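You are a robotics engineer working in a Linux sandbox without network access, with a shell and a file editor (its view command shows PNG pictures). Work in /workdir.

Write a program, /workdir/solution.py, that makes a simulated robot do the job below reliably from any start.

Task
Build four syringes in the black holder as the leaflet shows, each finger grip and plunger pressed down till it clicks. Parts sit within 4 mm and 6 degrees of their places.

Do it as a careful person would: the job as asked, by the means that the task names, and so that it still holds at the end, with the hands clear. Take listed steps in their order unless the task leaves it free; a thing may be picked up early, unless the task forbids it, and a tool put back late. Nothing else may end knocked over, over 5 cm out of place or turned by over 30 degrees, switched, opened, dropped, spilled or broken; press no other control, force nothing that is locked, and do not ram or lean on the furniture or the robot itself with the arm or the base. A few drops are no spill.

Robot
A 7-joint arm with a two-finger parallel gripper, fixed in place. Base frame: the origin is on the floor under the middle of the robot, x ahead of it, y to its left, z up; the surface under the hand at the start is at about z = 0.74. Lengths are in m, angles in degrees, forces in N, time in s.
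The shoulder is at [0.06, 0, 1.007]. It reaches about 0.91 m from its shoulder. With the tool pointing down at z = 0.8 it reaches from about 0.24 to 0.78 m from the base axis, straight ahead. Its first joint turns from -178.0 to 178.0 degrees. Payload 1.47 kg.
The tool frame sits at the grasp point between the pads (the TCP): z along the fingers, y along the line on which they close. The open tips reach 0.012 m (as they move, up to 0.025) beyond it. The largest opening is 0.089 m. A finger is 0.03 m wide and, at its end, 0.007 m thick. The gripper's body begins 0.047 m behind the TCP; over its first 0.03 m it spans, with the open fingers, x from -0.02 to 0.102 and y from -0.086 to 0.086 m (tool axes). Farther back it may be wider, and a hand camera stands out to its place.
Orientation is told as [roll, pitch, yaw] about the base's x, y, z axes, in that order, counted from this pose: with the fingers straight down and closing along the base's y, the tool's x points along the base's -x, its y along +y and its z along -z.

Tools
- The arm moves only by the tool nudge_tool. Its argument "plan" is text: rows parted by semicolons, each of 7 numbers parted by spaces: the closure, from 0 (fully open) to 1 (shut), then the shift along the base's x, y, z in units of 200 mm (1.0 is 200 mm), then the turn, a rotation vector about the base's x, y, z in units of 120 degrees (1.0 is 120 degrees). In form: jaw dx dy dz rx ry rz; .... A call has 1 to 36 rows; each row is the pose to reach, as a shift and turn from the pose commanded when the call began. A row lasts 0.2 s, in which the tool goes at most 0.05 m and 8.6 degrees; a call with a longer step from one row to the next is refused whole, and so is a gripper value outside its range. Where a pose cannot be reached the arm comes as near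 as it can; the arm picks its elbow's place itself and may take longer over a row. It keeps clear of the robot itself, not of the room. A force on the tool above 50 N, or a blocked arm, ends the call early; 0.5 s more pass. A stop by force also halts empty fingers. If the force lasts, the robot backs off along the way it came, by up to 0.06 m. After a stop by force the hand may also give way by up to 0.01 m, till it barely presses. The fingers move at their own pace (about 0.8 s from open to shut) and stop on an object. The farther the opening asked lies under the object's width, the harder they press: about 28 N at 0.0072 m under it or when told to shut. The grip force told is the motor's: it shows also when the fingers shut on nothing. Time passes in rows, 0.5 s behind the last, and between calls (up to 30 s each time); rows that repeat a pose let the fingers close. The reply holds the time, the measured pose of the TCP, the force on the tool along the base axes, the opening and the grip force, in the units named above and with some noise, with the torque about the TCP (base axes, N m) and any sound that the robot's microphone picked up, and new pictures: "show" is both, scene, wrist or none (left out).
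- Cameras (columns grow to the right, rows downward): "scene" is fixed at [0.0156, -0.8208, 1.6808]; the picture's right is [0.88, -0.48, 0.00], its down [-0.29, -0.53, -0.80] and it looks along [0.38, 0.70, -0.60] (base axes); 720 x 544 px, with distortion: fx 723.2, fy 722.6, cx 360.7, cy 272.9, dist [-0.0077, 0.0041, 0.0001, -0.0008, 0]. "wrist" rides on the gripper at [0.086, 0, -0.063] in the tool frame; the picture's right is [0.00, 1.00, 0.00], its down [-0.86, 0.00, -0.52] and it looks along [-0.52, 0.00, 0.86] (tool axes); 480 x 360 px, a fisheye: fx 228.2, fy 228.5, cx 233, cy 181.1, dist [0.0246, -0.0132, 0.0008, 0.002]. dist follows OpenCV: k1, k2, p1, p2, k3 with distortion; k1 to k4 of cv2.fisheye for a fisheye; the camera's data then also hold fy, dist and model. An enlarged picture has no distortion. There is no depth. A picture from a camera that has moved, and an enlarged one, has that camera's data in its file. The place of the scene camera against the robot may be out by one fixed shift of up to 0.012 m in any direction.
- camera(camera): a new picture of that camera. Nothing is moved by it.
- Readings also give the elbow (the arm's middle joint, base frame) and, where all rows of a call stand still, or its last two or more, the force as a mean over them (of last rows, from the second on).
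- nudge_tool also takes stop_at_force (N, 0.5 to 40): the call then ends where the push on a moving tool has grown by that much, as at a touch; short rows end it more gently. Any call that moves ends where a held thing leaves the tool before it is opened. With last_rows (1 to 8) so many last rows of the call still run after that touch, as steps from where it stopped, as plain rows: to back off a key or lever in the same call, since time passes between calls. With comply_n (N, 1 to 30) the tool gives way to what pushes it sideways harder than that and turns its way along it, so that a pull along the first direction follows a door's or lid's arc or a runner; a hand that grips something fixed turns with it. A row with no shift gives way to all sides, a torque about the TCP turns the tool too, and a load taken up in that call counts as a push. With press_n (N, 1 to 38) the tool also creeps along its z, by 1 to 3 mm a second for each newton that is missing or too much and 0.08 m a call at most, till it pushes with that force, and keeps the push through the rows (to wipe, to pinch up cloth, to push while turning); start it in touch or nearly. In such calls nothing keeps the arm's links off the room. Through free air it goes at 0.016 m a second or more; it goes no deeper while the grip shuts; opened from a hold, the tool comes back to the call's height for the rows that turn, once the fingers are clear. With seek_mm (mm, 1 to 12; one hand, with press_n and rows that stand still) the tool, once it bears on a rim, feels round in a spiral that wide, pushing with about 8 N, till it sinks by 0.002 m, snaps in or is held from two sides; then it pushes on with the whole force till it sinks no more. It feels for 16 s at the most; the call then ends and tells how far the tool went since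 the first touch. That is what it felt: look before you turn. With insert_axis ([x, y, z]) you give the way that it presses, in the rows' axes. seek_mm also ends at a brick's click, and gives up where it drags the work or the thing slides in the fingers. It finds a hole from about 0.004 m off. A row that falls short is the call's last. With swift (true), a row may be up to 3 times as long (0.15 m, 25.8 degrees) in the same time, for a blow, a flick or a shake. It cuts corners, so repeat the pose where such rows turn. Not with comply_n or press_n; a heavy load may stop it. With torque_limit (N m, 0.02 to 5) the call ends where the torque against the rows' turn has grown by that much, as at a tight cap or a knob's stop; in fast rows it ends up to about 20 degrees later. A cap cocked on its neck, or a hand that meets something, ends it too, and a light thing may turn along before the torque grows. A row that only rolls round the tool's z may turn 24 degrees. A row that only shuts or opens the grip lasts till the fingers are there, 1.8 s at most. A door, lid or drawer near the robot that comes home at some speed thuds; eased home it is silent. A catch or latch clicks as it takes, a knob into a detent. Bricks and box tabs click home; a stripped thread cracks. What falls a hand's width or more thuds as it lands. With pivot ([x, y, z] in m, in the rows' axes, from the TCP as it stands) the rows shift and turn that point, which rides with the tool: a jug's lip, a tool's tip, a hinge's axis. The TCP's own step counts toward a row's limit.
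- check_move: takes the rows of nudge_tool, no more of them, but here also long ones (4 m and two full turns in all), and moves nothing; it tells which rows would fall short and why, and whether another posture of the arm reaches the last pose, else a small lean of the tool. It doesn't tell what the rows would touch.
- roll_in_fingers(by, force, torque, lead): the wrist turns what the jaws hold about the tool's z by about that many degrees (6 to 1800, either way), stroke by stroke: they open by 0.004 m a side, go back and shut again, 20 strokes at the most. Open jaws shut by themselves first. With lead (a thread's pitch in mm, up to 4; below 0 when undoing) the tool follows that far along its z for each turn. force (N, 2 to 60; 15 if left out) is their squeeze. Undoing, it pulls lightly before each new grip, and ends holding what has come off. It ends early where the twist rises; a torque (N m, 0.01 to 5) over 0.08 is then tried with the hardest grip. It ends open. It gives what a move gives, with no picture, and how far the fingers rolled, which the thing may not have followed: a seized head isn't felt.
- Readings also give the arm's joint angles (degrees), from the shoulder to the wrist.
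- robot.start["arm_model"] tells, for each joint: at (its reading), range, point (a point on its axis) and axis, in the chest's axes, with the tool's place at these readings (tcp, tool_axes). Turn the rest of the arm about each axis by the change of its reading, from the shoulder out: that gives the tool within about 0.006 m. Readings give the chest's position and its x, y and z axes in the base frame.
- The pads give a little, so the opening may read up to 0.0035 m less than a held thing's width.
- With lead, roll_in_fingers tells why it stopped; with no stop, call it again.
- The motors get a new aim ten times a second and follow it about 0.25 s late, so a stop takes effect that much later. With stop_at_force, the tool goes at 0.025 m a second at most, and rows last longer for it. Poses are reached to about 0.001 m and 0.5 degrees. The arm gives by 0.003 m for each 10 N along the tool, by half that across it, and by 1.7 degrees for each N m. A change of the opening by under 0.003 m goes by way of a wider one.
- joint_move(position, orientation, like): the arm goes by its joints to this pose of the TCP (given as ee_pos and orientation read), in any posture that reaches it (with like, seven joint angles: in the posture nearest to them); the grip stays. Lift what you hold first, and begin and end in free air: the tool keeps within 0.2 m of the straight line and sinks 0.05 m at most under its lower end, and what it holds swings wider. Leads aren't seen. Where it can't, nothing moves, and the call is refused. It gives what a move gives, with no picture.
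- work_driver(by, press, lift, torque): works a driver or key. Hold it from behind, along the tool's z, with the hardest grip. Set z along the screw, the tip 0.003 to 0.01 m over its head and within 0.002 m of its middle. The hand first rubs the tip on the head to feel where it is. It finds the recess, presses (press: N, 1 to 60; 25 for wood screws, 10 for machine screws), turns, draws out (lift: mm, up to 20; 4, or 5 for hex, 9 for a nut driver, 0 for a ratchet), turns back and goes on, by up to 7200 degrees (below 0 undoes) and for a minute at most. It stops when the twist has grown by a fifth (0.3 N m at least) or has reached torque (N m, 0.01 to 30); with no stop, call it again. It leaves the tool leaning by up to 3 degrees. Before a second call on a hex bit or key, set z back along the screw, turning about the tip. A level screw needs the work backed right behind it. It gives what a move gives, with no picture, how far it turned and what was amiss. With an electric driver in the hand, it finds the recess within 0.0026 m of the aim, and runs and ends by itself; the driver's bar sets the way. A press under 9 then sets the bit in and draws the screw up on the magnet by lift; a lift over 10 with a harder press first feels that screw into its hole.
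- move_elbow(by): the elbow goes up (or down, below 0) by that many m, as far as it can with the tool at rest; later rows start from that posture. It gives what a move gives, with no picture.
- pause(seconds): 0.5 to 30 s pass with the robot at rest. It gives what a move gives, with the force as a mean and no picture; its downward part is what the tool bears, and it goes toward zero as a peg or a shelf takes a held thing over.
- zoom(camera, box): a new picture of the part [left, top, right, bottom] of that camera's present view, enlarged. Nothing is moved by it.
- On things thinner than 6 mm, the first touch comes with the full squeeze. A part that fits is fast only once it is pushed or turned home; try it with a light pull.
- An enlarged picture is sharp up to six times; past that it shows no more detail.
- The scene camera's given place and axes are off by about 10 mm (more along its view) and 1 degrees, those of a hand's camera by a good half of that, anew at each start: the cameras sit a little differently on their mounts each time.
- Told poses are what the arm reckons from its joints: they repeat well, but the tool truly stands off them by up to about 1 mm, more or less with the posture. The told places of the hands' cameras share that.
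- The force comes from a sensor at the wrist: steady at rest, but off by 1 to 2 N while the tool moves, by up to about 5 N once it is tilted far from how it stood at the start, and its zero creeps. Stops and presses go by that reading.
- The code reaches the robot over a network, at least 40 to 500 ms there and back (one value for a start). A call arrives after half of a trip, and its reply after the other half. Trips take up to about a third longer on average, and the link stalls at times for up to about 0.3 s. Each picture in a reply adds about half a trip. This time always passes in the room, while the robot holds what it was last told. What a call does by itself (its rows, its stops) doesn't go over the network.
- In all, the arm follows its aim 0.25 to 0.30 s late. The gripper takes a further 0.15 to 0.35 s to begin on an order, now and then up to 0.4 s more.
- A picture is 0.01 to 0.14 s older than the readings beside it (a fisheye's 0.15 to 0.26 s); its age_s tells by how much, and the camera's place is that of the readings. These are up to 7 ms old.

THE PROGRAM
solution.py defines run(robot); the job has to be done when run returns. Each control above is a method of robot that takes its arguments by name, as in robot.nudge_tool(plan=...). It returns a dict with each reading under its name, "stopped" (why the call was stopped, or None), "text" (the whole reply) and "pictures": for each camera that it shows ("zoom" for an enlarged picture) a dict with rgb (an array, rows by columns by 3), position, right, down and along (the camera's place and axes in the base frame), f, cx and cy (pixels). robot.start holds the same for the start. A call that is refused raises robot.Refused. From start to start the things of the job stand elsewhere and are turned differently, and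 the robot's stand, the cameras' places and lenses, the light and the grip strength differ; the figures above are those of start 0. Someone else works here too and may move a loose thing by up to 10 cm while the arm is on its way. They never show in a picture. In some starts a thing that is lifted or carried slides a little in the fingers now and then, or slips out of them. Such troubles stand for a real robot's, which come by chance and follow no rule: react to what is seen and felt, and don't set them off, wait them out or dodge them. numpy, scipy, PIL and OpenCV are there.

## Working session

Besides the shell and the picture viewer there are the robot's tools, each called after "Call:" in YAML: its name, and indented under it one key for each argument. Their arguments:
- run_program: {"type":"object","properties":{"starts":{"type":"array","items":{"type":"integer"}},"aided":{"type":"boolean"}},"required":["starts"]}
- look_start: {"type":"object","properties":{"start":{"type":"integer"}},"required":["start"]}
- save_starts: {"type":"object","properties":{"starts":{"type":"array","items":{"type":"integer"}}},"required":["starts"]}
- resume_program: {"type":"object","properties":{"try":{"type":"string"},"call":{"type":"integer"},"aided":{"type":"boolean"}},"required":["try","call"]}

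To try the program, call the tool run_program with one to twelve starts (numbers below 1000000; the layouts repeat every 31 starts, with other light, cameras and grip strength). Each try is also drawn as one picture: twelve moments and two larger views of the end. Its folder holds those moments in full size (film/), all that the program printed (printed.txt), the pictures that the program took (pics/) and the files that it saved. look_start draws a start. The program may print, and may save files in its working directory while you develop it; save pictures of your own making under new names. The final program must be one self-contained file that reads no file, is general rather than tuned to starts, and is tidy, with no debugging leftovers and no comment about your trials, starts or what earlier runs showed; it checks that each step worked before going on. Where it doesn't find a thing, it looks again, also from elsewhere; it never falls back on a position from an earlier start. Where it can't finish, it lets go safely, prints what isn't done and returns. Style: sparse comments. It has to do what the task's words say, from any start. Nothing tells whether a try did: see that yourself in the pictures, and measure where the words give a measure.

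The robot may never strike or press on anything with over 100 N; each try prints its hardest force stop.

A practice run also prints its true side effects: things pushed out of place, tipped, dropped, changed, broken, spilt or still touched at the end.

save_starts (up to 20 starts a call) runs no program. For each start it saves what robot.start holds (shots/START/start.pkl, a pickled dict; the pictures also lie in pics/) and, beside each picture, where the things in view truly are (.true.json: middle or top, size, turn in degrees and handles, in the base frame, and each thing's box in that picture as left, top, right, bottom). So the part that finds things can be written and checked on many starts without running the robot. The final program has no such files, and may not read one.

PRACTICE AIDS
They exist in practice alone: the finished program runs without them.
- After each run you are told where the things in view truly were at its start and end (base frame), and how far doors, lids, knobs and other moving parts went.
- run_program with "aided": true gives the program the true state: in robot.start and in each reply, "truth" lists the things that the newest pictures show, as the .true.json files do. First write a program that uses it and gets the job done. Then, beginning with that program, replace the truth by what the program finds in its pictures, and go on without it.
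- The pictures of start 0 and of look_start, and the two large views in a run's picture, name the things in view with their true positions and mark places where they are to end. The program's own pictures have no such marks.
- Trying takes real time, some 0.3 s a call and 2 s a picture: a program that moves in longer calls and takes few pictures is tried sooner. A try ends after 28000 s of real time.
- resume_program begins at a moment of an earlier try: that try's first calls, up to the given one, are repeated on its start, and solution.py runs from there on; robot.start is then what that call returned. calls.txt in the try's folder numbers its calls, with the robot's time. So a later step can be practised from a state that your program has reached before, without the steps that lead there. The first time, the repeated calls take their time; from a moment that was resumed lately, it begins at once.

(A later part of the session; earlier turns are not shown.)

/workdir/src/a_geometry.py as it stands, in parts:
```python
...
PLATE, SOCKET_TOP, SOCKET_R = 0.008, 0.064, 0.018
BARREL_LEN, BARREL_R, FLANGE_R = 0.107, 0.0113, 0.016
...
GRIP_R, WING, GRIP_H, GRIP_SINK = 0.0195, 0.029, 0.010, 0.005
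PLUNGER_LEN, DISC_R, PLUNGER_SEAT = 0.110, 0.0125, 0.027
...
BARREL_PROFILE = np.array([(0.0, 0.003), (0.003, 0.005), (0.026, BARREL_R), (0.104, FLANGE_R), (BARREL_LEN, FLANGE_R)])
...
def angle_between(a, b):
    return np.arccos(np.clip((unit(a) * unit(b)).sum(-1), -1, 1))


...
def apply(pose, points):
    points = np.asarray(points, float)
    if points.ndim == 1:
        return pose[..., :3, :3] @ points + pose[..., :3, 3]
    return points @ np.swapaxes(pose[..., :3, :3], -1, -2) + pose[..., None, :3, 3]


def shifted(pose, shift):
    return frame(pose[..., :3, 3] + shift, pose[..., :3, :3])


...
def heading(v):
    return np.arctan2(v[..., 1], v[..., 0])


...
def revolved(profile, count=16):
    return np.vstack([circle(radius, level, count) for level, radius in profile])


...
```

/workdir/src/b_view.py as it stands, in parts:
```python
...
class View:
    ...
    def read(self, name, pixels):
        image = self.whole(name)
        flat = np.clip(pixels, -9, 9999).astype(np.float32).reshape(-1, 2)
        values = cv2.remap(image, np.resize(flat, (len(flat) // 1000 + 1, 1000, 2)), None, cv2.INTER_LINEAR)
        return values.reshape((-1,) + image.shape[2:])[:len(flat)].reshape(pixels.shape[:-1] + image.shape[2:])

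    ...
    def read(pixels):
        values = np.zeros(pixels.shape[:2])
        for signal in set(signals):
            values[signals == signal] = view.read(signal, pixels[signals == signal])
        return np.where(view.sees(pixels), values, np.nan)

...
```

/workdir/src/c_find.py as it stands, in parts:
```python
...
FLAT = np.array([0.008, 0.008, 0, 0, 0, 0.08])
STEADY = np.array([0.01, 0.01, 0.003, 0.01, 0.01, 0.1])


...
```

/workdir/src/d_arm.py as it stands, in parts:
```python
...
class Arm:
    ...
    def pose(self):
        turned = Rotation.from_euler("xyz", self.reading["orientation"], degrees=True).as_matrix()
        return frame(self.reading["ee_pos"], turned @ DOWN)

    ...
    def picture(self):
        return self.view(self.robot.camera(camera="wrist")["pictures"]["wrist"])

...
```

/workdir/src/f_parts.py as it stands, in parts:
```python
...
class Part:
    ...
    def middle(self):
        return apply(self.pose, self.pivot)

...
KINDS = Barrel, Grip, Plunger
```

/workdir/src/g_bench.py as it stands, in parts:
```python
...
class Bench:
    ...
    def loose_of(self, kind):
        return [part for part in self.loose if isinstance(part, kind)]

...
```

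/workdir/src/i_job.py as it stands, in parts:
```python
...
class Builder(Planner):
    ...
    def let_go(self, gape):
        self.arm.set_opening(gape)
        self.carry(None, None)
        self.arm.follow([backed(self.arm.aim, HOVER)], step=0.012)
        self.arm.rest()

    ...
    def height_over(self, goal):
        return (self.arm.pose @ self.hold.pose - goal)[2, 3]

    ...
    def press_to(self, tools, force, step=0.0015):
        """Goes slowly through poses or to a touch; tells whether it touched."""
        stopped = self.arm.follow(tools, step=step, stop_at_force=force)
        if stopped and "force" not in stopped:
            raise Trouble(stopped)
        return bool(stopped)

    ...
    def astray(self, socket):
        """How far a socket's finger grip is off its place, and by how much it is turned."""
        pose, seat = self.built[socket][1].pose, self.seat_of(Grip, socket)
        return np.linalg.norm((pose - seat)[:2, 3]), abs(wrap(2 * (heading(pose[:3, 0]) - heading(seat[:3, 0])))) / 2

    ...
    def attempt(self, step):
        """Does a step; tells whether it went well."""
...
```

```bash
cd /workdir && cat src/f_parts.py src/g_bench.py
```

```text
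# ---------------------------------------------------------------- the parts

Hold = collections.namedtuple("Hold", "pose width gape")


def pinches(width, levels, swings, pads, spins):
    """Poses of a part in the tool's frame, and their costs.

    The pads touch it at a level of its axis, which is swung about their line of closing;
    `pads` lists where on them they do so, as side, depth and cost.
    """
    poses, costs = [], []
    for level, swing, (side, depth, cost) in itertools.product(levels, np.radians(swings), pads):
        pinch = frame((side, 0, finger_reach(width) - depth), turn(swing * Y) @ DOWN) @ frame(-level * Z)
        poses.append(pinch @ frame(axes=turn(np.outer(spins, Z))))
        costs.append(np.full(len(spins), cost + swing ** 2 + 20 * abs(level - levels[0])))
    return width, np.concatenate(poses), np.concatenate(costs)


class Part:
    """A part and where it was last seen.

    Each kind tells how it is found, measured and held, how high it sits in the holder (`seat`),
    how far above that it is just clear (`entry`), how far below that it is caught (`play`) and
    how far above that it is measured (`rise`). A fit under `faint` is none; over `plain` it is the best.
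    """
    faint, plain = 0.6, 0.9

    def __init__(self, pose):
        self.pose, self.failed = pose, []
        self.sure = self.clicked = False
        self.corrections = 0

    @property
    def middle(self):
        return apply(self.pose, self.pivot)

    @property
    def points(self):
        return apply(self.pose, self.hull)

    def gap(self, other):
        return np.linalg.norm(self.middle - other.middle)

    def fit(self, views, table=None, guesses=()):
        """Measures the part anew, from other guesses too if need be; tells whether it is there."""
        finds = [self.refined(views, self.pose, table)]
        if finds[0][1] < self.plain:
            finds += [self.refined(views, pose, table) for pose in (*guesses, *self.nearby(views, table))]
        pose, quality = max(finds, key=lambda find: find[1])
        if quality > self.faint:
            self.move_to(pose)
        return quality > self.faint

    def fit_seated(self, view, table, seat):
        """Measures the part on its way into a seat or in it; tells whether it is there."""
        before = self.pose
        if self.fit([view], table, [shifted(seat, z * Z) for z in np.arange(0, self.entry, 0.012)]):
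            off = self.middle - apply(seat, self.pivot)
            if np.linalg.norm(off[:2]) < 0.012 and -0.006 < off[2] < self.entry + 0.006:
                return True
        self.pose = before
        return False


class Rod(Part):
    """A long part; it is pinched by the rim of its head, or by its body to be laid elsewhere."""
    pivot, spins = MIDDLE, np.radians(np.arange(0, 360, 15))

    def solids(self):
        return [Solid(self.pose, self.length / 2 * Z, (self.radius, self.length / 2), 0.004),
                Solid(self.pose, (self.length - 0.002) * Z, (self.head, 0.002), 0.004)]

    def holds(self):
        spins = self.spins - heading(self.pose[2, :2])
        pads = [(0, 0.013, 0)] + [(side * x, depth, cost) for side in (-1, 1)
                                  for x, depth, cost in ((0.005, 0.009, 0.4), (0.009, 0.006, 0.9))]
        yield pinches(2 * self.head, [self.length - 0.0015], (-90, -15, 0, 15, 30, 45, 60, 90), pads, spins)
        yield pinches(2 * self.radius, (0.06, 0.045, 0.075, 0.033, 0.085), (-90, -75, 75, 90), [(0, 0.007, 0)], spins)

    def ups(self, hold):
        """Its own directions that can point up when it is put down from a hold."""
        towards = unit(-hold.pose[2, :3] * (1, 1, 0) + 1e-6 * X)
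        return Z, unit(towards + (self.head - self.radius) / 0.085 * Z)

    def move_to(self, pose):
        """Takes a new pose, but not its spin, which means nothing."""
        axes = self.pose[:3, :3]
        self.pose = frame(pose[:3, 3], axes @ axes_along(axes.T @ pose[:3, 2]))


class Barrel(Rod):
    name, length, radius, head, looks = "barrel", BARREL_LEN, BARREL_R, FLANGE_R, 2
    seat, entry, rise = PLATE, SOCKET_TOP - PLATE, 0.04
    hull = revolved(BARREL_PROFILE)
    faint, plain, play = 0.42, 0.7, 0.01

    @staticmethod
    def find(views, sharp, table, wanted):
        finds = [find for view in sharp for find in find_barrels([view], table, wanted)]
        return distinct(finds, MIDDLE, 0.018, 0.15)

    def nearby(self, views, table):
        def near(places):
            return np.linalg.norm((places - self.middle)[:, :2], axis=1) < 0.035
        return [] if table is None else [pose for pose, _ in find_barrels(views, table, near, 40000, 10)]

    @staticmethod
    def refined(views, pose, table):
        return settle_barrel(views, pose, table, 4)

    def fit_seated(self, view, table, seat):
        pose, score = seated_barrel(view, seat)
        if score > 0.3:
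            self.move_to(pose)
        return score > 0.3


class Plunger(Rod):
    name, length, radius, head, looks = "plunger", PLUNGER_LEN, 0.008, DISC_R, 1
    seat, entry, rise = PLATE + PLUNGER_SEAT, BARREL_LEN + GRIP_H - GRIP_SINK - PLUNGER_SEAT, 0.04
    play = 0.008
    hull = revolved([(0, 0.007), (0.004, 0.009), (0.05, 0.008), (0.107, DISC_R), (PLUNGER_LEN, DISC_R)])

    @staticmethod
    def find(views, sharp, table, wanted):
        return find_plungers(views, table, wanted)

    def nearby(self, views, table):
        return [climb(plunger_score(views), self.pose, self.freedom(table) * 0.7, MIDDLE, 6, 100)[0]]

    def racked(self, table):
        return table is not None and self.pose[2, 2] > 0.98

    def freedom(self, table):
        return np.array((0.006, 0.006, 0.002, 0.005, 0.005, 0.5) if self.racked(table) else (0.006,) * 3 + (0.12, 0.12, 0.5))

    def refined(self, views, pose, table):
        shape = PLUNGER_HEAD if self.racked(table) else PLUNGER_SHAPE
        return max((fit_outline(views, shape, pose @ frame(axes=turn(spin * Z)), self.freedom(table))
                    for spin in (0, 0.5, 1)), key=lambda fit: fit[1])


class Grip(Part):
    name, pivot, spins, looks = "finger grip", GRIP_H / 2 * Z, np.radians((90, 270)), 1
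    seat, entry, rise = PLATE + BARREL_LEN - GRIP_SINK, GRIP_SINK, 0.07
    play = 0.0025
    hull = np.vstack([cylinder(GRIP_R, 0, GRIP_H)[::3], box_points((-WING, -0.008, 0), (WING, 0.008, GRIP_H), 1)])

    def solids(self):
        return [Solid(self.pose, self.pivot, (GRIP_R, GRIP_H / 2), 0.003),
                Solid(self.pose, self.pivot, (WING, 0.008, GRIP_H / 2), 0.003)]

    def holds(self):
        pads = [(0, 0.0034, 0)] + [(side * 0.008, depth, cost) for side in (-1, 1)
                                   for depth, cost in ((0.0014, 0.5), (0, 0.9))]
        for width, spins in ((2 * GRIP_R, (0, 16, 32, 148, 164)), (2 * WING, (90,))):
            yield pinches(width, [GRIP_H / 2], (-28, -14, 0, 14, 28), pads, np.radians(np.add.outer(spins, (0, 180)).ravel()))

    def ups(self, hold):
        return Z,

    def move_to(self, pose):
        self.pose = pose

    @staticmethod
    def find(views, sharp, table, wanted):
        return find_grips(views, table, wanted)

    def nearby(self, views, table):
        return [climb(grip_score(views), self.pose, (0.004, 0.004, 0.001, 0, 0, 0.4), self.pivot, 6, 100)[0]]

    @staticmethod
    def refined(views, pose, table):
        return fit_outline(views, GRIP_SHAPE, pose, np.array((0.006,) * 3 + (0.1, 0.1, 0.2)))


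KINDS = Barrel, Grip, Plunger


# ---------------------------------------------------------------- knowing the bench

# The last joint's angle, the pair of sockets, the slant, height and tilt of each look at the holder.
HOLDER_LOOKS = [(-135, 1, 35, 0.22, 0), (-90, 1, 45, 0.2, -20), (-45, 1, 10, 0.22, 15), (0, 1, 15, 0.22, 0),
                (45, -1, 25, 0.3, 0), (90, -1, 5, 0.24, 25), (135, -1, 35, 0.22, 0)]
# The camera's place and direction in the holder's frame, and whether a sharp picture is taken there.
STATIONS = [(-0.15, -0.02, -70, False), (-0.1, 0.42, -50, True), (-0.05, -0.1, 72, True),
            (-0.15, 0.16, 65, False), (-0.12, -0.36, 35, False)]


class Bench:
    """Finds the holder, the parts and what stands in the way."""

    def __init__(self, robot):
        self.arm = Mover(robot)
        self.holder = None
        self.fixtures = {}
        self.loose, self.lost = [], []
        self.built = {y: [] for y in SOCKETS}
        self.surveys = 0

    def seat_of(self, kind, socket, spin=np.pi / 2):
        return self.holder @ frame((0, socket, kind.seat), turn(spin * Z))

    def mind(self, but=(), more=()):
        """Has the arm keep clear of everything but the given parts, and of some more solids."""
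        parts = self.loose + [part for stack in self.built.values() for part in stack]
        self.arm.solids = [solid for solids in (*self.fixtures.values(), more) for solid in solids]
        self.arm.solids += [solid for part in parts if part not in but for solid in part.solids()]

    def loose_of(self, kind):
        return [part for part in self.loose if isinstance(part, kind)]

    def missing(self, kind):
        return sum(len(stack) <= KINDS.index(kind) for stack in self.built.values())

    def spot_holder(self):
        arm, view = self.arm, self.arm.view(self.arm.lens)
        for bearing, yaw in ((0.6, -1.0), (-0.5, 1.0), (0, 1.3), (1.2, -0.3), (-1.1, 0.4), (0, -1.3)):
            holder = find_holder([view], arm.table)
            if holder is not None:
                holder, share = fit_outline([view], HOLDER_SHAPE, holder, np.array([0.02, 0.02, 1e-4, 1e-4, 1e-4, 0.1]),
                                            (0.02, 0.004, 0.004, 0.003))
                if share > 0.15:
                    return holder
            arm.travel(frame(arm.kinematics.shoulder + turn(bearing * Z) @ (0.33, 0, 0.08), upright(yaw)))
            view = arm.picture()
        raise Trouble("the holder is not in sight")

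    def calibrate(self):
        """Measures the holder and, by it, how the camera sits on the hand."""
        arm, holder, views = self.arm, self.spot_holder(), []
        walls = [Solid(holder, (0.57, 0, 0.5), (0.1, 1, 0.5), 0.01), Solid(holder, (0, 0.78, 0.5), (1, 0.1, 0.5), 0.01)]
        self.fixtures = dict(walls=walls, leaflet=[Solid(holder, (0.34, 0, 0.14), (0.17, 0.32, 0.14), 0)])
        self.mind()
        if abs(arm.joints[2]) > 0.4:
            arm.unwind()
        sign = 1 if arm.joints[6] < 0 else -1
        for roll, side, slant, height, tilt in HOLDER_LOOKS:
            pair = HOLDER_SHAPE[2:] if sign * side > 0 else HOLDER_SHAPE[:2]
            points = apply(holder, np.vstack([points for points, _ in pair]))
            azimuth = heading(points.mean(0) - arm.kinematics.shoulder) - sign * np.radians(roll) - np.pi
            pose = arm.raised(viewpoint(points.mean(0), azimuth, np.radians(slant), height, np.radians(tilt)), arm.body())
            if arm.possible(pose, arm.body()):
                arm.travel(pose)
                views.append(arm.close_up(points, 0.02))
        if len(views) < 3:
            raise Trouble("the holder is out of reach")
        holder, share = fit_outline(views, HOLDER_SHAPE, holder, np.array([0.03, 0.03, 0.002, 0.002, 0.002, 0.1]),
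                                    (0.03, 0.012, 0.003, 0.003, 0.0015, 0.001, 0.001), [0.006] * 3 + [0.01] * 4)
        if share < 0.6:
            arm.mount[:] = 0
            raise Trouble("the holder does not look as it should")
        self.holder, arm.table = frame(holder[:3, 3], turn(heading(holder[:3, 0]) * Z)), holder[2, 3]
        self.fixtures["holder"] = [Solid(self.holder, PLATE / 2 * Z, (0.036, 0.187, PLATE / 2), 0.001)] + [
            Solid(self.holder, (0, y, SOCKET_TOP / 2), (SOCKET_R, SOCKET_TOP / 2), 0.002) for y in SOCKETS]

    def note_furniture(self, views):
        for pose, _ in find_leaflet(views, self.holder):
            board = pose @ frame(axes=axes_along(LEAFLET_LEAN))
            self.fixtures["leaflet"] = [Solid(board, (0.1, 0, 0.15), (0.1, 0.21, 0.15), 0.006)]
        for pose, _ in find_stand(views, self.holder):
            self.fixtures["stand"] = [Solid(pose, 0.004 * Z, (0.034, 0.106, 0.004), 0.003),
                                      Solid(pose, 0.0275 * Z, (0.022, 0.099, 0.0275), 0.003)]
        self.fixtures["cases"] = [Solid(pose, 0.043 * Z, (0.07, 0.125, 0.043), 0.015)
                                  for pose, _ in find_cases(views, self.holder)]

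    def note_parts(self, kind, views, sharp, wanted):
        """Adds what looks like parts of a kind; they are checked from close by before use."""
        self.loose = [part for part in self.loose if part.sure or not isinstance(part, kind)]
        finds = [kind(pose) for pose, _ in kind.find(views, sharp, self.arm.table, wanted)]
        self.loose += [part for part in finds if not self.known(part)][:self.missing(kind) + 4]
        if kind is Plunger and "rack" not in self.fixtures:
            self.fixtures["rack"] = [Solid(shifted(part.pose, -RACK_FLOOR * Z), 0.0155 * Z, (0.043, 0.0155), 0.002)
                                     for part in self.loose_of(kind)[:4] if part.pose[2, 2] > 0.98]

    def known(self, part):
        others = [other for other in self.loose if other.sure] + [other for stack in self.built.values() for other in stack]
        return any(type(other) is type(part) and other is not part and part.gap(other) < 0.018 for other in others)

    def on_table(self, places):
        x, y, _ = apply(np.linalg.inv(self.holder), places).T
        in_front = self.fixtures["leaflet"][0].room(places) > -0.03
        return (x > -0.38) & (x < 0.42) & (y > -0.55) & (y < 0.66) & in_front

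    def survey(self, kinds):
        """Looks over the whole table, from other places each time."""
        arm, views, sharp = self.arm, [], []
        wide = min(self.surveys, 1)
        region = apply(self.holder, list(itertools.product(np.arange(-0.2 - 0.15 * wide, 0.26 + 0.1 * wide, 0.03),
                                                           np.arange(-0.2 - 0.3 * wide, 0.54 + 0.1 * wide, 0.03), (0, 0.1))))
        self.mind()
        for x, y, azimuth, enlarged in STATIONS[::1 if arm.joints[6] < 0 else -1]:
            x, y, azimuth = (x, y, azimuth) + wide * RNG.uniform(-1, 1, 3) * (0.08, 0.1, 25)
            pose = viewpoint(apply(self.holder, (x, y, 0)), heading(self.holder[:3, 0]) + np.radians(azimuth), 0, 0.38)
            poses = [arm.drawn_in(pose, pull) for pull in np.arange(0, 0.21, 0.04)]
            pose = next((pose for pose in poses if arm.possible(pose, arm.body())), None)
            if pose is None:
                continue
            arm.travel(pose)
            if Barrel in kinds and (enlarged or wide):
                whole, fine = arm.panorama(region)
                sharp.append(fine)
            else:
                whole = arm.picture()
            views.append(whole)
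        if not views:
            raise Trouble("the table cannot be looked over")
        self.surveys += 1
        self.note_furniture(views)
        for kind in kinds:
            self.note_parts(kind, views, sharp, self.on_table)

    def go_and_see(self, part, before=(), height=0.2, ignore=()):
        """Takes the camera to where it has a free view of a part, unlike the views before."""
        arm, body, target = self.arm, self.arm.body(), part.middle
        self.mind([part, *ignore])
        tools = np.array([arm.raised(viewpoint(target, azimuth, slant, height), body)
                          for azimuth in np.radians(np.arange(0, 360, 24) + RNG.uniform(0, 24))
                          for slant in np.radians((32, 42, 54))])
        eyes = apply(tools, LENS)
        sights = part.points[::8, None] + np.linspace(0.15, 0.7, 8)[:, None] * (eyes[:, None, None] - part.points[::8, None])
        costs = 3 * (room(arm.solids, sights).min(2) < -0.002).mean(1) + 3 * np.linalg.norm(eyes - target, axis=1)
        costs += 0.1 * np.abs(arm.kinematics.roll(tools) - arm.joints[6])
        if isinstance(part, Rod):
            costs += 10 * np.maximum(np.abs(unit(eyes - target) @ part.pose[:3, 2]) - 0.78, 0)
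        for view in before:
            costs += 3 * np.maximum(0.8 - angle_between(eyes - target, view.eye - target), 0)
        best = next(arm.options(tools, costs, body), None)
        if best is None:
            raise Trouble(f"a {part.name} cannot be seen from close by")
        self.mind()
        arm.travel(tools[best])

    def inspect(self, part):
        """Makes sure of a part, or forgets it."""
        views = []
        while len(views) <= part.looks:
            self.go_and_see(part, views)
            views.append(self.arm.close_up(part.points, 0.02))
            if len(views) >= part.looks and part.fit(views, self.arm.table):
                part.sure = not self.known(part)
                break
        if not part.sure:
            self.loose.remove(part)
            self.lost += [part] * bool(part.failed)

    def confirm(self, socket):
        """Looks from where the hand is whether a socket's topmost part is there; gives the picture."""
        stack = self.built[socket]
        seat = self.seat_of(type(stack[-1]), socket)
        top = apply(seat, stack[-1].hull)
        points = np.vstack([top, stack[-1].points, apply(self.seat_of(Grip, socket), Grip.hull)])
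        view = self.arm.close_up(points[points[:, 2] > self.arm.table + 0.08], 0.012)
        stack[-1].sure = all(part.fit_seated(view, self.arm.table, self.seat_of(type(part), socket))
                             for part in stack[:0:-1] or stack)
        return view

    def check(self, socket):
        """Makes sure of a socket's topmost part, or counts it as lost."""
        stack, views = self.built[socket], []
        while not stack[-1].sure and len(views) < 3:
            self.go_and_see(Grip(self.seat_of(Grip, socket)), views, 0.17, stack)
            views.append(self.confirm(socket))
        if not stack[-1].sure:
            self.lost.append(stack.pop())
            for part in stack:
                part.sure = False
            raise Trouble(f"a {self.lost[-1].name} is not in its place")

    def look_around(self, lost):
        """Searches near the place where a part was last."""
        def near(places):
            return self.on_table(places) & (np.linalg.norm((places - lost.middle)[:, :2], axis=1) < 0.2)
        spot = Grip(frame((*lost.middle[:2], self.arm.table)))
        region = spot.middle + np.array(list(itertools.product(*[np.linspace(-0.13, 0.13, 9)] * 2, (0, 0.1))))
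        views, sharp = [], []
        while len(views) < 2:
            self.go_and_see(spot, views, 0.3)
            whole, fine = self.arm.panorama(region, 100)
            views.append(whole)
            sharp.append(fine)
        self.note_parts(type(lost), sharp, sharp, near)
```

```bash
cd /workdir && cat src/h_plan.py src/i_job.py; cat devtail.py
```

```text
# ---------------------------------------------------------------- choosing holds and places

class Planner(Bench):
    def open_sockets(self, kind):
        return [y for y, stack in self.built.items() if len(stack) == KINDS.index(kind) and (not stack or stack[-1].sure)]

    def can_leave(self, tool, hand, load):
        """Whether the empty hand can come and go along its axis, and the laden one rise."""
        arm, hover = self.arm, backed(tool, HOVER)
        return (arm.space(between([hover, tool], 0.012), hand).min() > 0 and arm.possible(hover, hand)
                and arm.way_up(hover, hand) and arm.way_up(tool, np.vstack([hand, load])))

    def plan_seat(self, part, hold):
        """The best (socket, pose) for a part that is held so, or None."""
        arm, kind, hand = self.arm, type(part), hand_points(hold.width, hold.width + 0.01)
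        others = [other.middle[:2] for other in self.loose_of(kind) if other is not part]

        def crowding(socket):
            gaps = np.linalg.norm(np.reshape(others, (-1, 2)) - apply(self.holder, socket * Y)[:2], axis=1)
            return 12 * np.maximum(0.15 - gaps, 0).sum() + RNG.uniform(0, 0.1 + 0.5 * len(part.failed))

        for socket in sorted(self.open_sockets(kind), key=crowding):
            seats = np.array([self.seat_of(kind, socket, spin) for spin in kind.spins])
            tools = seats @ np.linalg.inv(hold.pose)
            costs = RNG.uniform(0, 0.1 + 0.5 * len(part.failed), len(tools))
            costs += 0.1 * np.abs(arm.kinematics.roll(tools)) + 0.4 * (tools[:, :3, 0] @ self.holder[:3, 1]) ** 4
            self.mind([part, *self.built[socket][-1:]])
            for i in itertools.islice(arm.options(tools, costs, hand), 6):
                above = shifted(tools[i], (part.entry + part.rise) * Z)
                if (arm.possible(backed(tools[i], HOVER), hand)
                        and arm.way_up(above, np.vstack([hand, apply(hold.pose, part.hull)]))):
                    return socket, seats[i]
        return None

    def picks(self, part, ignore=(), more=()):
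        """The holds by which a part can be taken from where it is, best first."""
        for width, poses, costs in part.holds():
            hand, tools = hand_points(width, width + 0.01), part.pose @ np.linalg.inv(poses)
            for tool in part.failed:
                costs = costs + 3 * np.maximum(1 - np.linalg.norm(tools[:, :3, :3] - tool[:3, :3], axis=(1, 2)), 0)
            self.mind([part, *ignore], more)
            for i in itertools.islice(self.arm.options(tools, costs, hand), 40):
                self.mind([part, *ignore], more)
                if self.can_leave(tools[i], hand, apply(poses[i], part.hull)):
                    spare = np.clip(self.arm.space(tools[i], hand) - 0.003, 0, 0.005)
                    yield Hold(poses[i], width, width + 0.01 + 2 * spare)

    def plan_pick(self, part):
        """The best hold by which a part can be both taken and seated, or None."""
        holds = (hold for hold in self.picks(part) if angle_between(hold.pose[:3, 2], -Z) < MAX_LEAN)
        return next((hold for hold in itertools.islice(holds, 12) if self.plan_seat(part, hold)), None)

    def handy(self, part):
        """Whether a part can be taken and seated with the wrist well off its limit."""
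        hold = self.plan_pick(part)
        return hold is not None and abs(self.arm.kinematics.roll(part.pose @ np.linalg.inv(hold.pose))) < 2.2

    def cramped(self, grip):
        """Whether barrels in all the sockets would leave too little room to take a grip."""
        barrels = [Solid(self.holder, (0, y, 0.06), (FLANGE_R, 0.06), 0.008) for y in SOCKETS]
        return next(self.picks(grip, self.loose_of(Barrel), barrels), None) is None

    def free_places(self, part, hold):
        """Poses in which a held part can rest on a clear stretch of the table, best first."""
        arm, hand = self.arm, hand_points(hold.width, hold.width + 0.01)
        self.mind()
        spots = apply(self.holder, list(itertools.product(np.arange(-0.28, 0.13, 0.03), np.arange(-0.4, 0.5, 0.03), [0.01])))
        reach = np.linalg.norm((spots - arm.kinematics.shoulder)[:, :2], axis=1)
        clear = room(arm.solids, spots[:, None] + circle(0.06, 0, 8)).min(1)
        costs = 30 * np.maximum(0.08 - clear, 0) + 8 * np.abs(reach - 0.38) + np.linalg.norm(spots - part.middle, axis=1)
        poses, prices = [], []
        for i, up, yaw in itertools.product(np.argsort(costs)[:12], part.ups(hold), np.radians(np.arange(0, 360, 30))):
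            axes = turn(yaw * Z) @ axes_along(up).T
            poses.append(frame((*(spots[i] - axes @ part.pivot)[:2], arm.table - (part.hull @ axes[2]).min()), axes))
            prices.append(costs[i] + RNG.uniform())
        tools = np.array(poses) @ np.linalg.inv(hold.pose)
        for i in arm.options(shifted(tools, 0.002 * Z), np.array(prices), hand):
            self.mind()
            if self.can_leave(tools[i], hand, apply(hold.pose, part.hull)):
                yield poses[i]


# ---------------------------------------------------------------- building

class Builder(Planner):
    def __init__(self, robot):
        super().__init__(robot)
        self.held = self.hold = None
        self.looked_over = False

    def gather(self, kind):
        """Makes sure of as many loose parts of a kind as are still needed."""
        for surveys in range(3):
            while True:
                parts = self.loose_of(kind)
                if sum(part.sure for part in parts) >= self.missing(kind):
                    self.loose = [part for part in self.loose if part.sure or part not in parts]
                    self.lost = [part for part in self.lost if not isinstance(part, kind)]
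                    return
                doubtful = [part for part in parts if not part.sure]
                if self.lost:
                    self.look_around(self.lost.pop())
                elif doubtful:
                    self.inspect(max(doubtful, key=lambda part: len(part.failed)))
                else:
                    break
            if parts and surveys:
                return
            self.survey([kind])
        raise Trouble(f"no {kind.name} is to be found")

    def carry(self, part, hold):
        self.held, self.hold = part, hold
        self.arm.load = np.zeros((0, 3)) if part is None else apply(hold.pose, part.hull)

    def holding(self):
        return self.held is not None and self.arm.width > 0.5 * self.hold.width

    def let_go(self, gape):
        self.arm.set_opening(gape)
        self.carry(None, None)
        self.arm.follow([backed(self.arm.aim, HOVER)], step=0.012)
        self.arm.rest()

    def look_again(self, part):
        before = part.points
        if not part.fit([self.arm.close_up(before, 0.012)], self.arm.table) or np.abs(part.points - before).max() > 0.006:
            part.sure = False
            raise Trouble(f"a {part.name} is not where it was")

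    def grasp(self, part, hold):
        arm, grasp = self.arm, np.linalg.inv(hold.pose)
        part.failed.append(part.pose @ grasp)
        self.mind()
        arm.set_opening(hold.gape)
        arm.travel(backed(part.pose @ grasp, HOVER))
        self.look_again(part)
        try:
            arm.go([backed(part.pose @ grasp, HOVER - 0.01), part.pose @ grasp], step=0.005, stop_at_force=4)
            arm.rest()
            self.look_again(part)
            arm.go([part.pose @ grasp], step=0.002, stop_at_force=4)
            arm.set_opening(0)
            if not hold.width - 0.005 < arm.width < hold.width + 0.003:
                raise Trouble(f"the fingers missed a {part.name}")
        except Trouble:
            part.sure = False
            self.let_go(hold.gape)
            raise
        self.carry(part, hold)
        part.failed.clear()

    def pick(self, part, hold):
        self.grasp(part, hold)
        self.loose.remove(part)
        self.mind()
        self.arm.go([shifted(self.arm.aim, 0.005 * Z)], step=0.003, stop_at_force=8)

    def tool_for(self, pose, shift):
        return shifted(pose, shift) @ np.linalg.inv(self.hold.pose)

    def height_over(self, goal):
        return (self.arm.pose @ self.hold.pose - goal)[2, 3]

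    def measure(self, also=()):
        """Measures how the part sits in the fingers; gives the picture."""
        arm, part = self.arm, self.held
        part.pose = arm.pose @ self.hold.pose
        view = arm.close_up(np.vstack([part.points, *also]), 0.012)
        if isinstance(part, Plunger):
            view.mask = "filled"
        pinch = arm.pose @ frame(0.014 * Z)
        swings = np.radians([(0, swing, 0) for swing in (-24, -16, -8, 8, 16, 24)] + [(-9, 0, 0), (9, 0, 0)])
        if not part.fit([view], None, pinch @ frame(axes=turn(swings)) @ np.linalg.inv(pinch) @ part.pose):
            raise Trouble(f"the {part.name} is hard to make out in the fingers")
        self.carry(part, self.hold._replace(pose=np.linalg.inv(arm.pose) @ part.pose))
        return view

    def mouth(self, socket, view):
        """How far the opening that takes the next part lies off its socket's axis."""
        for part in self.built[socket][-1:]:
            part.sure = part.fit_seated(view, self.arm.table, self.seat_of(type(part), socket))
            if not part.sure:
                raise Trouble(f"a {part.name} is not to be seen in its place")
            top = apply(part.pose, part.hull[:, 2].max() * Z)
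            return (top - apply(self.holder, socket * Y)) * (1, 1, 0)
        return 0 * Z

    def press_to(self, tools, force, step=0.0015):
        """Goes slowly through poses or to a touch; tells whether it touched."""
        stopped = self.arm.follow(tools, step=step, stop_at_force=force)
        if stopped and "force" not in stopped:
            raise Trouble(stopped)
        return bool(stopped)

    def push_home(self, goal, off):
        """Lowers the held part till it is home or stuck; tells whether it is caught in its seat."""
        part, clicks = self.held, self.arm.clicks
        if isinstance(part, Rod):
            ways = [off + (part.entry - 0.012) * Z, 0.004 * Z]
            ways = [self.tool_for(goal, way) for way in ways if way[2] < self.height_over(goal)]
            if ways and self.press_to(ways, 5, 0.004) and self.height_over(goal) > part.entry - part.play:
                return False
            off = 0 * Z
        for force in (4, 7, 11):
            touched = self.press_to([self.tool_for(goal, off - 0.007 * Z)], force)
            if self.arm.clicks > clicks or (isinstance(part, Barrel) and touched and self.height_over(goal) < 0.003):
                return True
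            if self.height_over(goal) > part.entry - part.play:
                return False
        return True

    def leave(self, socket, clicks):
        """Lets go of the part in a socket and looks how it sits."""
        part = self.held
        part.pose = self.arm.pose @ self.hold.pose
        if part not in self.built[socket]:
            self.built[socket].append(part)
        self.built[socket][-1].sure = False
        self.let_go(self.hold.width + 0.01)
        part.clicked |= self.arm.clicks > clicks
        self.confirm(socket)

    def seat(self, socket, goal):
        arm, part = self.arm, self.held
        part.failed.append(goal)
        self.mind()
        arm.travel(self.tool_for(goal, (part.entry + part.rise) * Z))
        off = self.mouth(socket, self.measure([apply(goal, circle(0.025, part.entry + z, 8)) for z in (0, -0.02)]))
        clicks = arm.clicks
        try:
            arm.go([self.tool_for(goal, off + (part.entry + z) * Z) for z in (0.012, 0.004)], step=0.012)
            if not self.push_home(goal, off):
                self.press_to([shifted(arm.aim, (part.entry + 0.008 - self.height_over(goal)) * Z)], 10, 0.004)
                if arm.clicks == clicks:
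                    raise Trouble(f"a {part.name} did not go in")
                self.press_to([self.tool_for(goal, -0.002 * Z)], 3)
        except Trouble:
            arm.rest()
            if self.holding() and arm.clicks == clicks and self.height_over(goal) > part.entry - part.play:
                raise
        part.failed.clear()
        self.leave(socket, clicks)

    def astray(self, socket):
        """How far a socket's finger grip is off its place, and by how much it is turned."""
        pose, seat = self.built[socket][1].pose, self.seat_of(Grip, socket)
        return np.linalg.norm((pose - seat)[:2, 3]), abs(wrap(2 * (heading(pose[:3, 0]) - heading(seat[:3, 0])))) / 2

    def amiss(self, socket, slack=0.6):
        """The parts in a socket that have not clicked or sit askew."""
        stack = self.built[socket]
        askew = len(stack) > 1 and np.any(np.array(self.astray(socket)) > slack * np.array([0.004, np.radians(5.5)]))
        return [part for part in stack[:0:-1] if not part.clicked or (askew and part is stack[1])]

    def correct(self, socket, part):
        """Takes hold of a part in its socket, sets it straight and presses it home."""
        arm, kind = self.arm, type(part)
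        part.corrections += 1
        hold = next(self.picks(part, self.built[socket]), None)
        if hold is None:
            raise Trouble(f"a {part.name} in the holder cannot be reached")
        self.built[socket][-1].sure = False
        self.grasp(part, hold)
        clicks = arm.clicks
        try:
            goal = max((self.seat_of(kind, socket, spin) for spin in kind.spins), key=lambda s: s[:3, 0] @ part.pose[:3, 0])
            self.press_to([self.tool_for(goal, max(0.0005, self.height_over(goal)) * Z)], 8)
            if not part.clicked:
                self.push_home(goal, 0 * Z)
        finally:
            self.leave(socket, clicks)

    def set_aside(self):
        """Puts the held part down on a clear stretch of the table, if it can, where it is easy to take."""
        arm, part, places = self.arm, self.held, []
        for pose in itertools.islice(self.free_places(part, self.hold), 25):
            places.append(pose)
            if not self.open_sockets(type(part)) or self.handy(type(part)(pose)):
                places = [pose]
                break
        if not places:
            raise Trouble(f"there is no room to put a {part.name} down")
        self.mind()
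        arm.travel(self.tool_for(places[0], 0.03 * Z))
        with contextlib.suppress(Trouble):
            self.measure()
        self.press_to([self.tool_for(places[0], 0.006 * Z)], 4, 0.005)
        self.press_to([self.tool_for(places[0], -0.004 * Z)], 3)
        self.loose.append(type(part)(arm.pose @ self.hold.pose))
        self.loose[-1].failed.append(arm.pose)
        self.let_go(self.hold.width + 0.02)

    def clear_holder(self):
        """Moves away a grip that barrels in the holder would hem in; tells whether it did."""
        for grip in self.loose_of(Grip):
            if len(grip.failed) < 2 and self.cramped(grip) and next(self.picks(grip), None):
                if grip.sure:
                    self.pick(grip, next(self.picks(grip)))
                else:
                    self.inspect(grip)
                return True
        return False

    def take(self, kind):
        self.gather(kind)
        if kind is Barrel and self.clear_holder():
            return
        parts = sorted(self.loose_of(kind), key=lambda part: (len(part.failed), -round(part.pose[2, 2])))
        for plan in (self.plan_pick, lambda part: next(self.picks(part), None)):
            for part in parts:
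                hold = plan(part)
                if hold is not None:
                    return self.pick(part, hold)
        for part in parts:
            part.sure = False
        raise Trouble(f"no {kind.name} can be reached")

    def next_step(self):
        """The thing to do next, or None when all is done."""
        if self.holder is None:
            return self.calibrate
        if not self.surveys:
            return partial(self.survey, KINDS)
        kind = next((kind for kind in KINDS if self.missing(kind)), None)
        if self.held is not None:
            plan = type(self.held) is kind and len(self.held.failed) < 5 and self.plan_seat(self.held, self.hold)
            return partial(self.seat, *plan) if plan else self.set_aside
        for socket, stack in self.built.items():
            if stack and not stack[-1].sure:
                return partial(self.check, socket)
            for part in self.amiss(socket):
                if part.corrections < 3:
                    return partial(self.correct, socket, part)
        if kind is not None:
            return partial(self.take, kind)
        return None if self.looked_over else self.look_over

    def look_over(self):
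        self.looked_over = True
        for stack in self.built.values():
            stack[-1].sure = False

    def recover(self):
        self.arm.rest()
        if self.held is not None and not self.holding():
            self.held.pose = self.arm.pose @ self.hold.pose
            self.lost.append(self.held)
            self.carry(None, None)

    def attempt(self, step):
        """Does a step; tells whether it went well."""
        try:
            step()
        except (Trouble, self.arm.robot.Refused) as trouble:
            print(f"Setback: {trouble}.")
            self.recover()
            return False
        return True

    def build(self):
        setbacks = 0
        for _ in range(MAX_STEPS):
            step = self.next_step()
            if step is None or setbacks > MAX_SETBACKS:
                break
            setbacks += not self.attempt(step)
        for _ in range(3):
            if self.held is not None:
                self.attempt(self.set_aside)
        self.mind()
        self.attempt(self.arm.unwind)

    def report(self):
        faults = [f"{self.missing(kind)} x {kind.name} not fitted" for kind in KINDS if self.missing(kind)]
        faults += [f"a {part.name} is not properly seated" for socket in SOCKETS for part in self.amiss(socket, 1)]
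        print("Not done: " + "; ".join(faults) + "." if faults else "All four syringes are built.")


def run(robot):
    builder = Builder(robot)
    builder.build()
    builder.report()


# ---- dev logging
import pickle as _pickle, time as _time, resource as _resource, traceback as _tb
_S = dict(n=0, v=0, truth=[], clock=0)
_calls = open('calls.log', 'w', buffering=1); _views = open('views.pkl', 'wb')
def _say(*a): print('[%d t=%.0f]' % (_S['n'], _S['clock']), *a); print('##', *a, file=_calls)
class _Rec:
    def __init__(s, robot): s._r = robot; s.start = robot.start; s.Refused = robot.Refused
    def __getattr__(s, name):
        def call(**kw):
            _S['n'] += 1
            try: r = getattr(s._r, name)(**kw)
            except s.Refused as e:
                _say('REFUSED', name, e); raise
            if 'truth' in r: _S['truth'] = r['truth']
            _S['clock'] = r.get('clock', _S['clock'])
            print(_S['n'], name, kw['plan'].count(';') + 1 if 'plan' in kw else '', {k: v for k, v in kw.items() if k != 'plan'},
                  *[r.get(k) for k in ('clock', 'ee_pos', 'orientation', 'wrist_force', 'width', 'joint angles', 'heard', 'stopped')], file=_calls)
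            st = r.get('stopped') or ''
            if (st and 'as much as was asked' not in st) or r.get('heard') not in (None, 'snap'): _say(name, st[:200], '| heard', r.get('heard'))
            return r
        return call
_view = Arm.view
def _v(self, picture):
    view = _view(self, picture); view.index = -1
    if picture.get('rgb') is not self.lens['rgb'] or picture is self.lens:
        view.index = _S['v']; _S['v'] += 1
        _pickle.dump(dict(call=_S['n'], picture=picture, tool=view.tool, width=view.width, mount=self.mount.copy(), truth=_S['truth']), _views); _views.flush()
    return view
Arm.view = _v
_NAMES = {'barrel': 'glass barrel', 'finger grip': 'finger grip', 'plunger': 'plunger'}
def _err(name, pose):
    mid = apply(pose, {'barrel': 0.0535, 'finger grip': 0.005, 'plunger': 0.055}[name] * Z)
    out = '%s tilt %.1f' % (mid.round(4), np.degrees(angle_between(pose[:3, 2], Z)))
    T = [t for t in _S['truth'] if t['name'] == _NAMES[name]]
    if T:
        t = min(T, key=lambda t: np.linalg.norm(t['centre'] - mid)); out += ' err %s ttilt %s' % (((mid - t['centre']) * 1000).round(), t['tilt'])
    return out
def _wrap(owner, name, text):
    f = owner[name] if isinstance(owner, dict) else getattr(owner, name)
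    def g(*a, **k):
        r = f(*a, **k); t = text(r, *a, **k)
        if t: _say(t)
        return r
    if isinstance(owner, dict): owner[name] = g
    else: setattr(owner, name, g)
_wrap(globals(), 'settle_barrel', lambda r, *a, **k: _S.update(q=r[1]))
_wrap(globals(), 'fit_outline', lambda r, *a, **k: _S.update(q=max(r[1], _S.get('q', 0))))
def _fit(r, self, views, table=None):
    _pickle.dump(dict(fit=self.name, views=[getattr(v, 'index', -1) for v in views], pose=self.pose, ok=r, table=table), _views)
    return '  fit %s v%s %s q=%.2f %s' % (self.name, [getattr(v, 'index', -1) for v in views], 'ok' if r else 'NO', _S.pop('q', 0), _err(self.name, self.pose))
for _k in KINDS: _wrap(_k, 'fit', _fit)
_wrap(globals(), 'seated_barrel', lambda r, views, p: '  seated v%s q=%.2f %s' % ([v.index for v in views], r[1], _err('barrel', r[0])))
def _hold(h): return 'swing %.1f roll %.1f at %s w %.0f/%.0f' % (np.degrees(np.arctan2(-h.pose[0, 2], -h.pose[2, 2])), np.degrees(h.pose[1, 2]), (h.pose[:3, 3] * 1000).round(1), h.width * 1000, h.gape * 1000)
_wrap(Builder, 'calibrate', lambda r, s: (_S.pop('q', 0), _pickle.dump(dict(holder=s.holder, mount=s.arm.mount.copy()), _views), 'holder %s %.1f mount %s' % (s.holder[:3, 3].round(4), np.degrees(heading(s.holder[:3, 0])), (s.arm.mount * 1000).round(1)))[2])
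_wrap(Builder, 'note_parts', lambda r, s, kind, *a: 'noted %s: %s' % (kind.name, ' '.join(str(p.middle.round(3)) + '*' * p.sure for p in s.loose_of(kind))))
_wrap(Builder, 'pick', lambda r, s, p, h: 'PICKED %s %s width %.4f q %s' % (p.name, _hold(h), s.arm.width, np.degrees(s.arm.joints).round()))
_wrap(Builder, 'measure', lambda r, s, *a: '  in hand %s' % _hold(s.hold))
_wrap(Builder, 'mouth', lambda r, s, *a: '  mouth %s' % (r * 1000).round(1))
_wrap(Builder, 'seat', lambda r, s, y, g: 'SEATED %s %.3f off %s q %s' % (s.built[y][-1].name, y, ((s.built[y][-1].pose - g)[:3, 3] * 1000).round(1), np.degrees(s.arm.joints).round()))
_wrap(Builder, 'set_aside', lambda r, s: 'ASIDE')
_wrap(Mover, 'unwind', lambda r, s: 'unwound %s' % np.degrees(s.joints).round())
_run = run
def run(robot):
    rec = _Rec(robot); t = _time.time()
    try: _run(rec)
    except Exception: _say('CRASH', _tb.format_exc()[-1500:])
    print('real', round(_time.time() - t), 'cpu', round(_time.process_time()), 'calls', _S['n'], 'pics', _S['v'], 'MB', _resource.getrusage(0).ru_maxrss // 1000)
```

```bash
cd /workdir && python3 - <<'EOF'
import re
p='src/c_find.py'; s=open(p).read()
s=s.replace("STEADY = np.array([0.01, 0.01, 0.003, 0.01, 0.01, 0.1])\n","")
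open(p,'w').write(s)
p='src/f_parts.py'; s=open(p).read()
s=s.replace('''    seat, entry, rise = PLATE, SOCKET_TOP - PLATE, 0.04
    hull = revolved(BARREL_PROFILE)
    faint, plain, play = 0.42, 0.7, 0.01
''','''    seat, entry, play, rise = PLATE, SOCKET_TOP - PLATE, 0.01, 0.04
    hull = revolved(BARREL_PROFILE)
    faint, plain = 0.42, 0.7
''')
s=s.replace('''    seat, entry, rise = PLATE + PLUNGER_SEAT, BARREL_LEN + GRIP_H - GRIP_SINK - PLUNGER_SEAT, 0.04
    play = 0.008
''','''    seat, entry, play, rise = PLATE + PLUNGER_SEAT, BARREL_LEN + GRIP_H - GRIP_SINK - PLUNGER_SEAT, 0.008, 0.04
''')
s=s.replace('''    seat, entry, rise = PLATE + BARREL_LEN - GRIP_SINK, GRIP_SINK, 0.07
    play = 0.0025
''','''    seat, entry, play, rise = PLATE + BARREL_LEN - GRIP_SINK, GRIP_SINK, 0.0025, 0.07
''')
open(p,'w').write(s)
p='src/i_job.py'; s=open(p).read()
s=s.replace('''    def clear_holder(self):''','''    def put_down_here(self):
        self.press_to([shifted(self.arm.aim, (self.arm.table - self.arm.aim[2, 3]) * Z)], 3, 0.005)
        self.let_go(self.hold.width + 0.02)

    def clear_holder(self):''')
s=s.replace('''        for _ in range(3):
            if self.held is not None:
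                self.attempt(self.set_aside)
''','''        for step in (self.set_aside, self.set_aside, self.put_down_here):
            if self.held is not None:
                self.attempt(step)
''')
open(p,'w').write(s)
EOF
cat > devtail.py <<'EOF'


# ---- dev logging
import pickle as _pickle, time as _time, resource as _resource, traceback as _tb
_S = dict(n=0, v=0, truth=[], clock=0, q=[])
_calls = open('calls.log', 'w', buffering=1); _views = open('views.pkl', 'wb')
def _note(*a): print('## [%d t=%.0f]' % (_S['n'], _S['clock']), *a, file=_calls)
_print = print
def print(*a, **k):
    if k: return _print(*a, **k)
    _print('[%d t=%.0f]' % (_S['n'], _S['clock']), *a); _note(*a)
class _Rec:
    def __init__(s, robot): s._r = robot; s.start = robot.start; s.Refused = robot.Refused
    def __getattr__(s, name):
        def call(**kw):
            _S['n'] += 1
            try: r = getattr(s._r, name)(**kw)
            except s.Refused as e:
                print('REFUSED', name, e); raise
            if 'truth' in r: _S['truth'] = r['truth']
            _S['clock'] = r.get('clock', _S['clock'])
            print(_S['n'], name, kw['plan'].count(';') + 1 if 'plan' in kw else '', {k: v for k, v in kw.items() if k != 'plan'},
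                  *[r.get(k) for k in ('clock', 'ee_pos', 'orientation', 'wrist_force', 'width', 'joint angles', 'heard', 'stopped')], file=_calls)
            st = r.get('stopped') or ''
            if (st and 'as much as was asked' not in st) or r.get('heard') not in (None, 'snap'): print(name, st[:120], '| heard', r.get('heard'))
            return r
        return call
_view = Arm.view
def _v(self, picture):
    view = _view(self, picture); view.index = -1
    if picture.get('rgb') is not self.lens['rgb'] or picture is self.lens:
        view.index = _S['v']; _S['v'] += 1
        _pickle.dump(dict(call=_S['n'], picture=picture, tool=view.tool, width=view.width, mount=self.mount.copy(), truth=_S['truth']), _views); _views.flush()
    return view
Arm.view = _v
_NAMES = {'barrel': 'glass barrel', 'finger grip': 'finger grip', 'plunger': 'plunger'}
def _err(name, pose):
    mid = apply(pose, {'barrel': 0.0535, 'finger grip': 0.005, 'plunger': 0.055}[name] * Z)
    out = '%s tilt %.1f' % (mid.round(4), np.degrees(angle_between(pose[:3, 2], Z)))
    T = [t for t in _S['truth'] if t['name'] == _NAMES[name]]
    if T:
        t = min(T, key=lambda t: np.linalg.norm(t['centre'] - mid)); out += ' err %s ttilt %s' % (((mid - t['centre']) * 1000).round(), t['tilt'])
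    return out
def _wrap(owner, name, text, out=_note):
    f = owner[name] if isinstance(owner, dict) else getattr(owner, name)
    static = not isinstance(owner, dict) and isinstance(owner.__dict__.get(name), staticmethod)
    def g(*a, **k):
        r = f(*a, **k); t = text(r, *a, **k)
        if t: out(t)
        return r
    if isinstance(owner, dict): owner[name] = g
    else: setattr(owner, name, staticmethod(g) if static else g)
for _k in KINDS: _wrap(_k, 'refined', lambda r, *a: _S['q'].append(r[1]))
def _fit(r, self, views, table=None, guesses=()):
    _pickle.dump(dict(fit=self.name, views=[getattr(v, 'index', -1) for v in views], pose=self.pose, ok=r, table=table), _views)
    q, _S['q'] = _S['q'], []
    return '  fit %s v%s %s q=%.2f/%.2f %s' % (self.name, [getattr(v, 'index', -1) for v in views], 'ok' if r else 'NO', q[0], max(q), _err(self.name, self.pose))
for _k in KINDS: _wrap(_k, 'fit', _fit)
_wrap(globals(), 'seated_barrel', lambda r, view, p: '  seated v%s q=%.2f %s' % (view.index, r[1], _err('barrel', r[0])))
def _hold(h): return 'swing %.1f roll %.1f at %s w %.0f/%.0f' % (np.degrees(np.arctan2(-h.pose[0, 2], -h.pose[2, 2])), np.degrees(h.pose[1, 2]), (h.pose[:3, 3] * 1000).round(1), h.width * 1000, h.gape * 1000)
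_wrap(Builder, 'calibrate', lambda r, s: (_pickle.dump(dict(holder=s.holder, mount=s.arm.mount.copy()), _views), 'holder %s %.1f mount %s' % (s.holder[:3, 3].round(4), np.degrees(heading(s.holder[:3, 0])), (s.arm.mount * 1000).round(1)))[1])
_wrap(Builder, 'note_parts', lambda r, s, kind, *a: 'noted %s: %s' % (kind.name, ' '.join(str(p.middle.round(3)) + '*' * p.sure for p in s.loose_of(kind))))
_wrap(Builder, 'grasp', lambda r, s, p, h: 'PICKED %s %s width %.4f q %s' % (p.name, _hold(h), s.arm.width, np.degrees(s.arm.joints).round()))
_wrap(Builder, 'measure', lambda r, s, *a: '  in hand %s' % _hold(s.hold))
_wrap(Builder, 'mouth', lambda r, s, *a: '  mouth %s' % (r * 1000).round(1))
_wrap(Builder, 'push_home', lambda r, s, g, o: '  pushed %s height %.1f clicks %d' % (r, 1000 * s.height_over(g), s.arm.clicks))
_wrap(Builder, 'confirm', lambda r, s, y: 'CONFIRM %s %.3f sure %s clicked %s %s' % (s.built[y][-1].name, y, s.built[y][-1].sure, s.built[y][-1].clicked,
      'astray %.1f mm %.1f deg' % (s.astray(y)[0] * 1000, np.degrees(s.astray(y)[1])) if len(s.built[y]) > 1 else ''))
_wrap(Builder, 'set_aside', lambda r, s: 'ASIDE ' + s.loose[-1].name, print)
_wrap(Builder, 'correct', lambda r, s, y, p: 'CORRECTED %s astray %.1f mm %.1f deg' % (p.name, s.astray(y)[0] * 1000, np.degrees(s.astray(y)[1])), print)
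_wrap(Builder, 'look_around', lambda r, s, p: 'looked around for ' + p.name, print)
_wrap(Builder, 'survey', lambda r, s, k: 'surveyed again' if s.surveys > 1 else '', print)
_wrap(Mover, 'unwind', lambda r, s: 'unwound %s' % np.degrees(s.joints).round())
_run = run
def run(robot):
    rec = _Rec(robot); t = _time.time()
    try: _run(rec)
    except Exception: print('CRASH', _tb.format_exc()[-1500:])
    print('real', round(_time.time() - t), 'cpu', round(_time.process_time()), 'pics', _S['v'], 'MB', _resource.getrusage(0).ru_maxrss // 1000)
EOF
sh mk.sh; ls; df -h /workdir | tail -1
```

```text
base.py
collect.py
data.py
dev1.py
dev10.py
dev11.py
dev12.py
dev13.py
dev14.py
dev15.py
dev16.py
dev17.py
dev18.py
dev19.py
dev2.py
dev20.py
dev21.py
dev22.py
dev23.py
dev24.py
dev25.py
dev26.py
dev27.py
dev28.py
dev29.py
dev3.py
dev30.py
dev31.py
dev32.py
dev4.py
dev5.py
dev6.py
dev7.py
dev8.py
dev9.py
devtail.py
fits.pkl
h0.npy
lib.py
mk.sh
o1.txt
o2.txt
par.sh
pics
pl.pkl
runs
rv.py
seated.pkl
sheet.py
shots
solution.py
src
src_v1
start0
top.log
v
/dev/vda        252G  3.7G   78G   5% /
```

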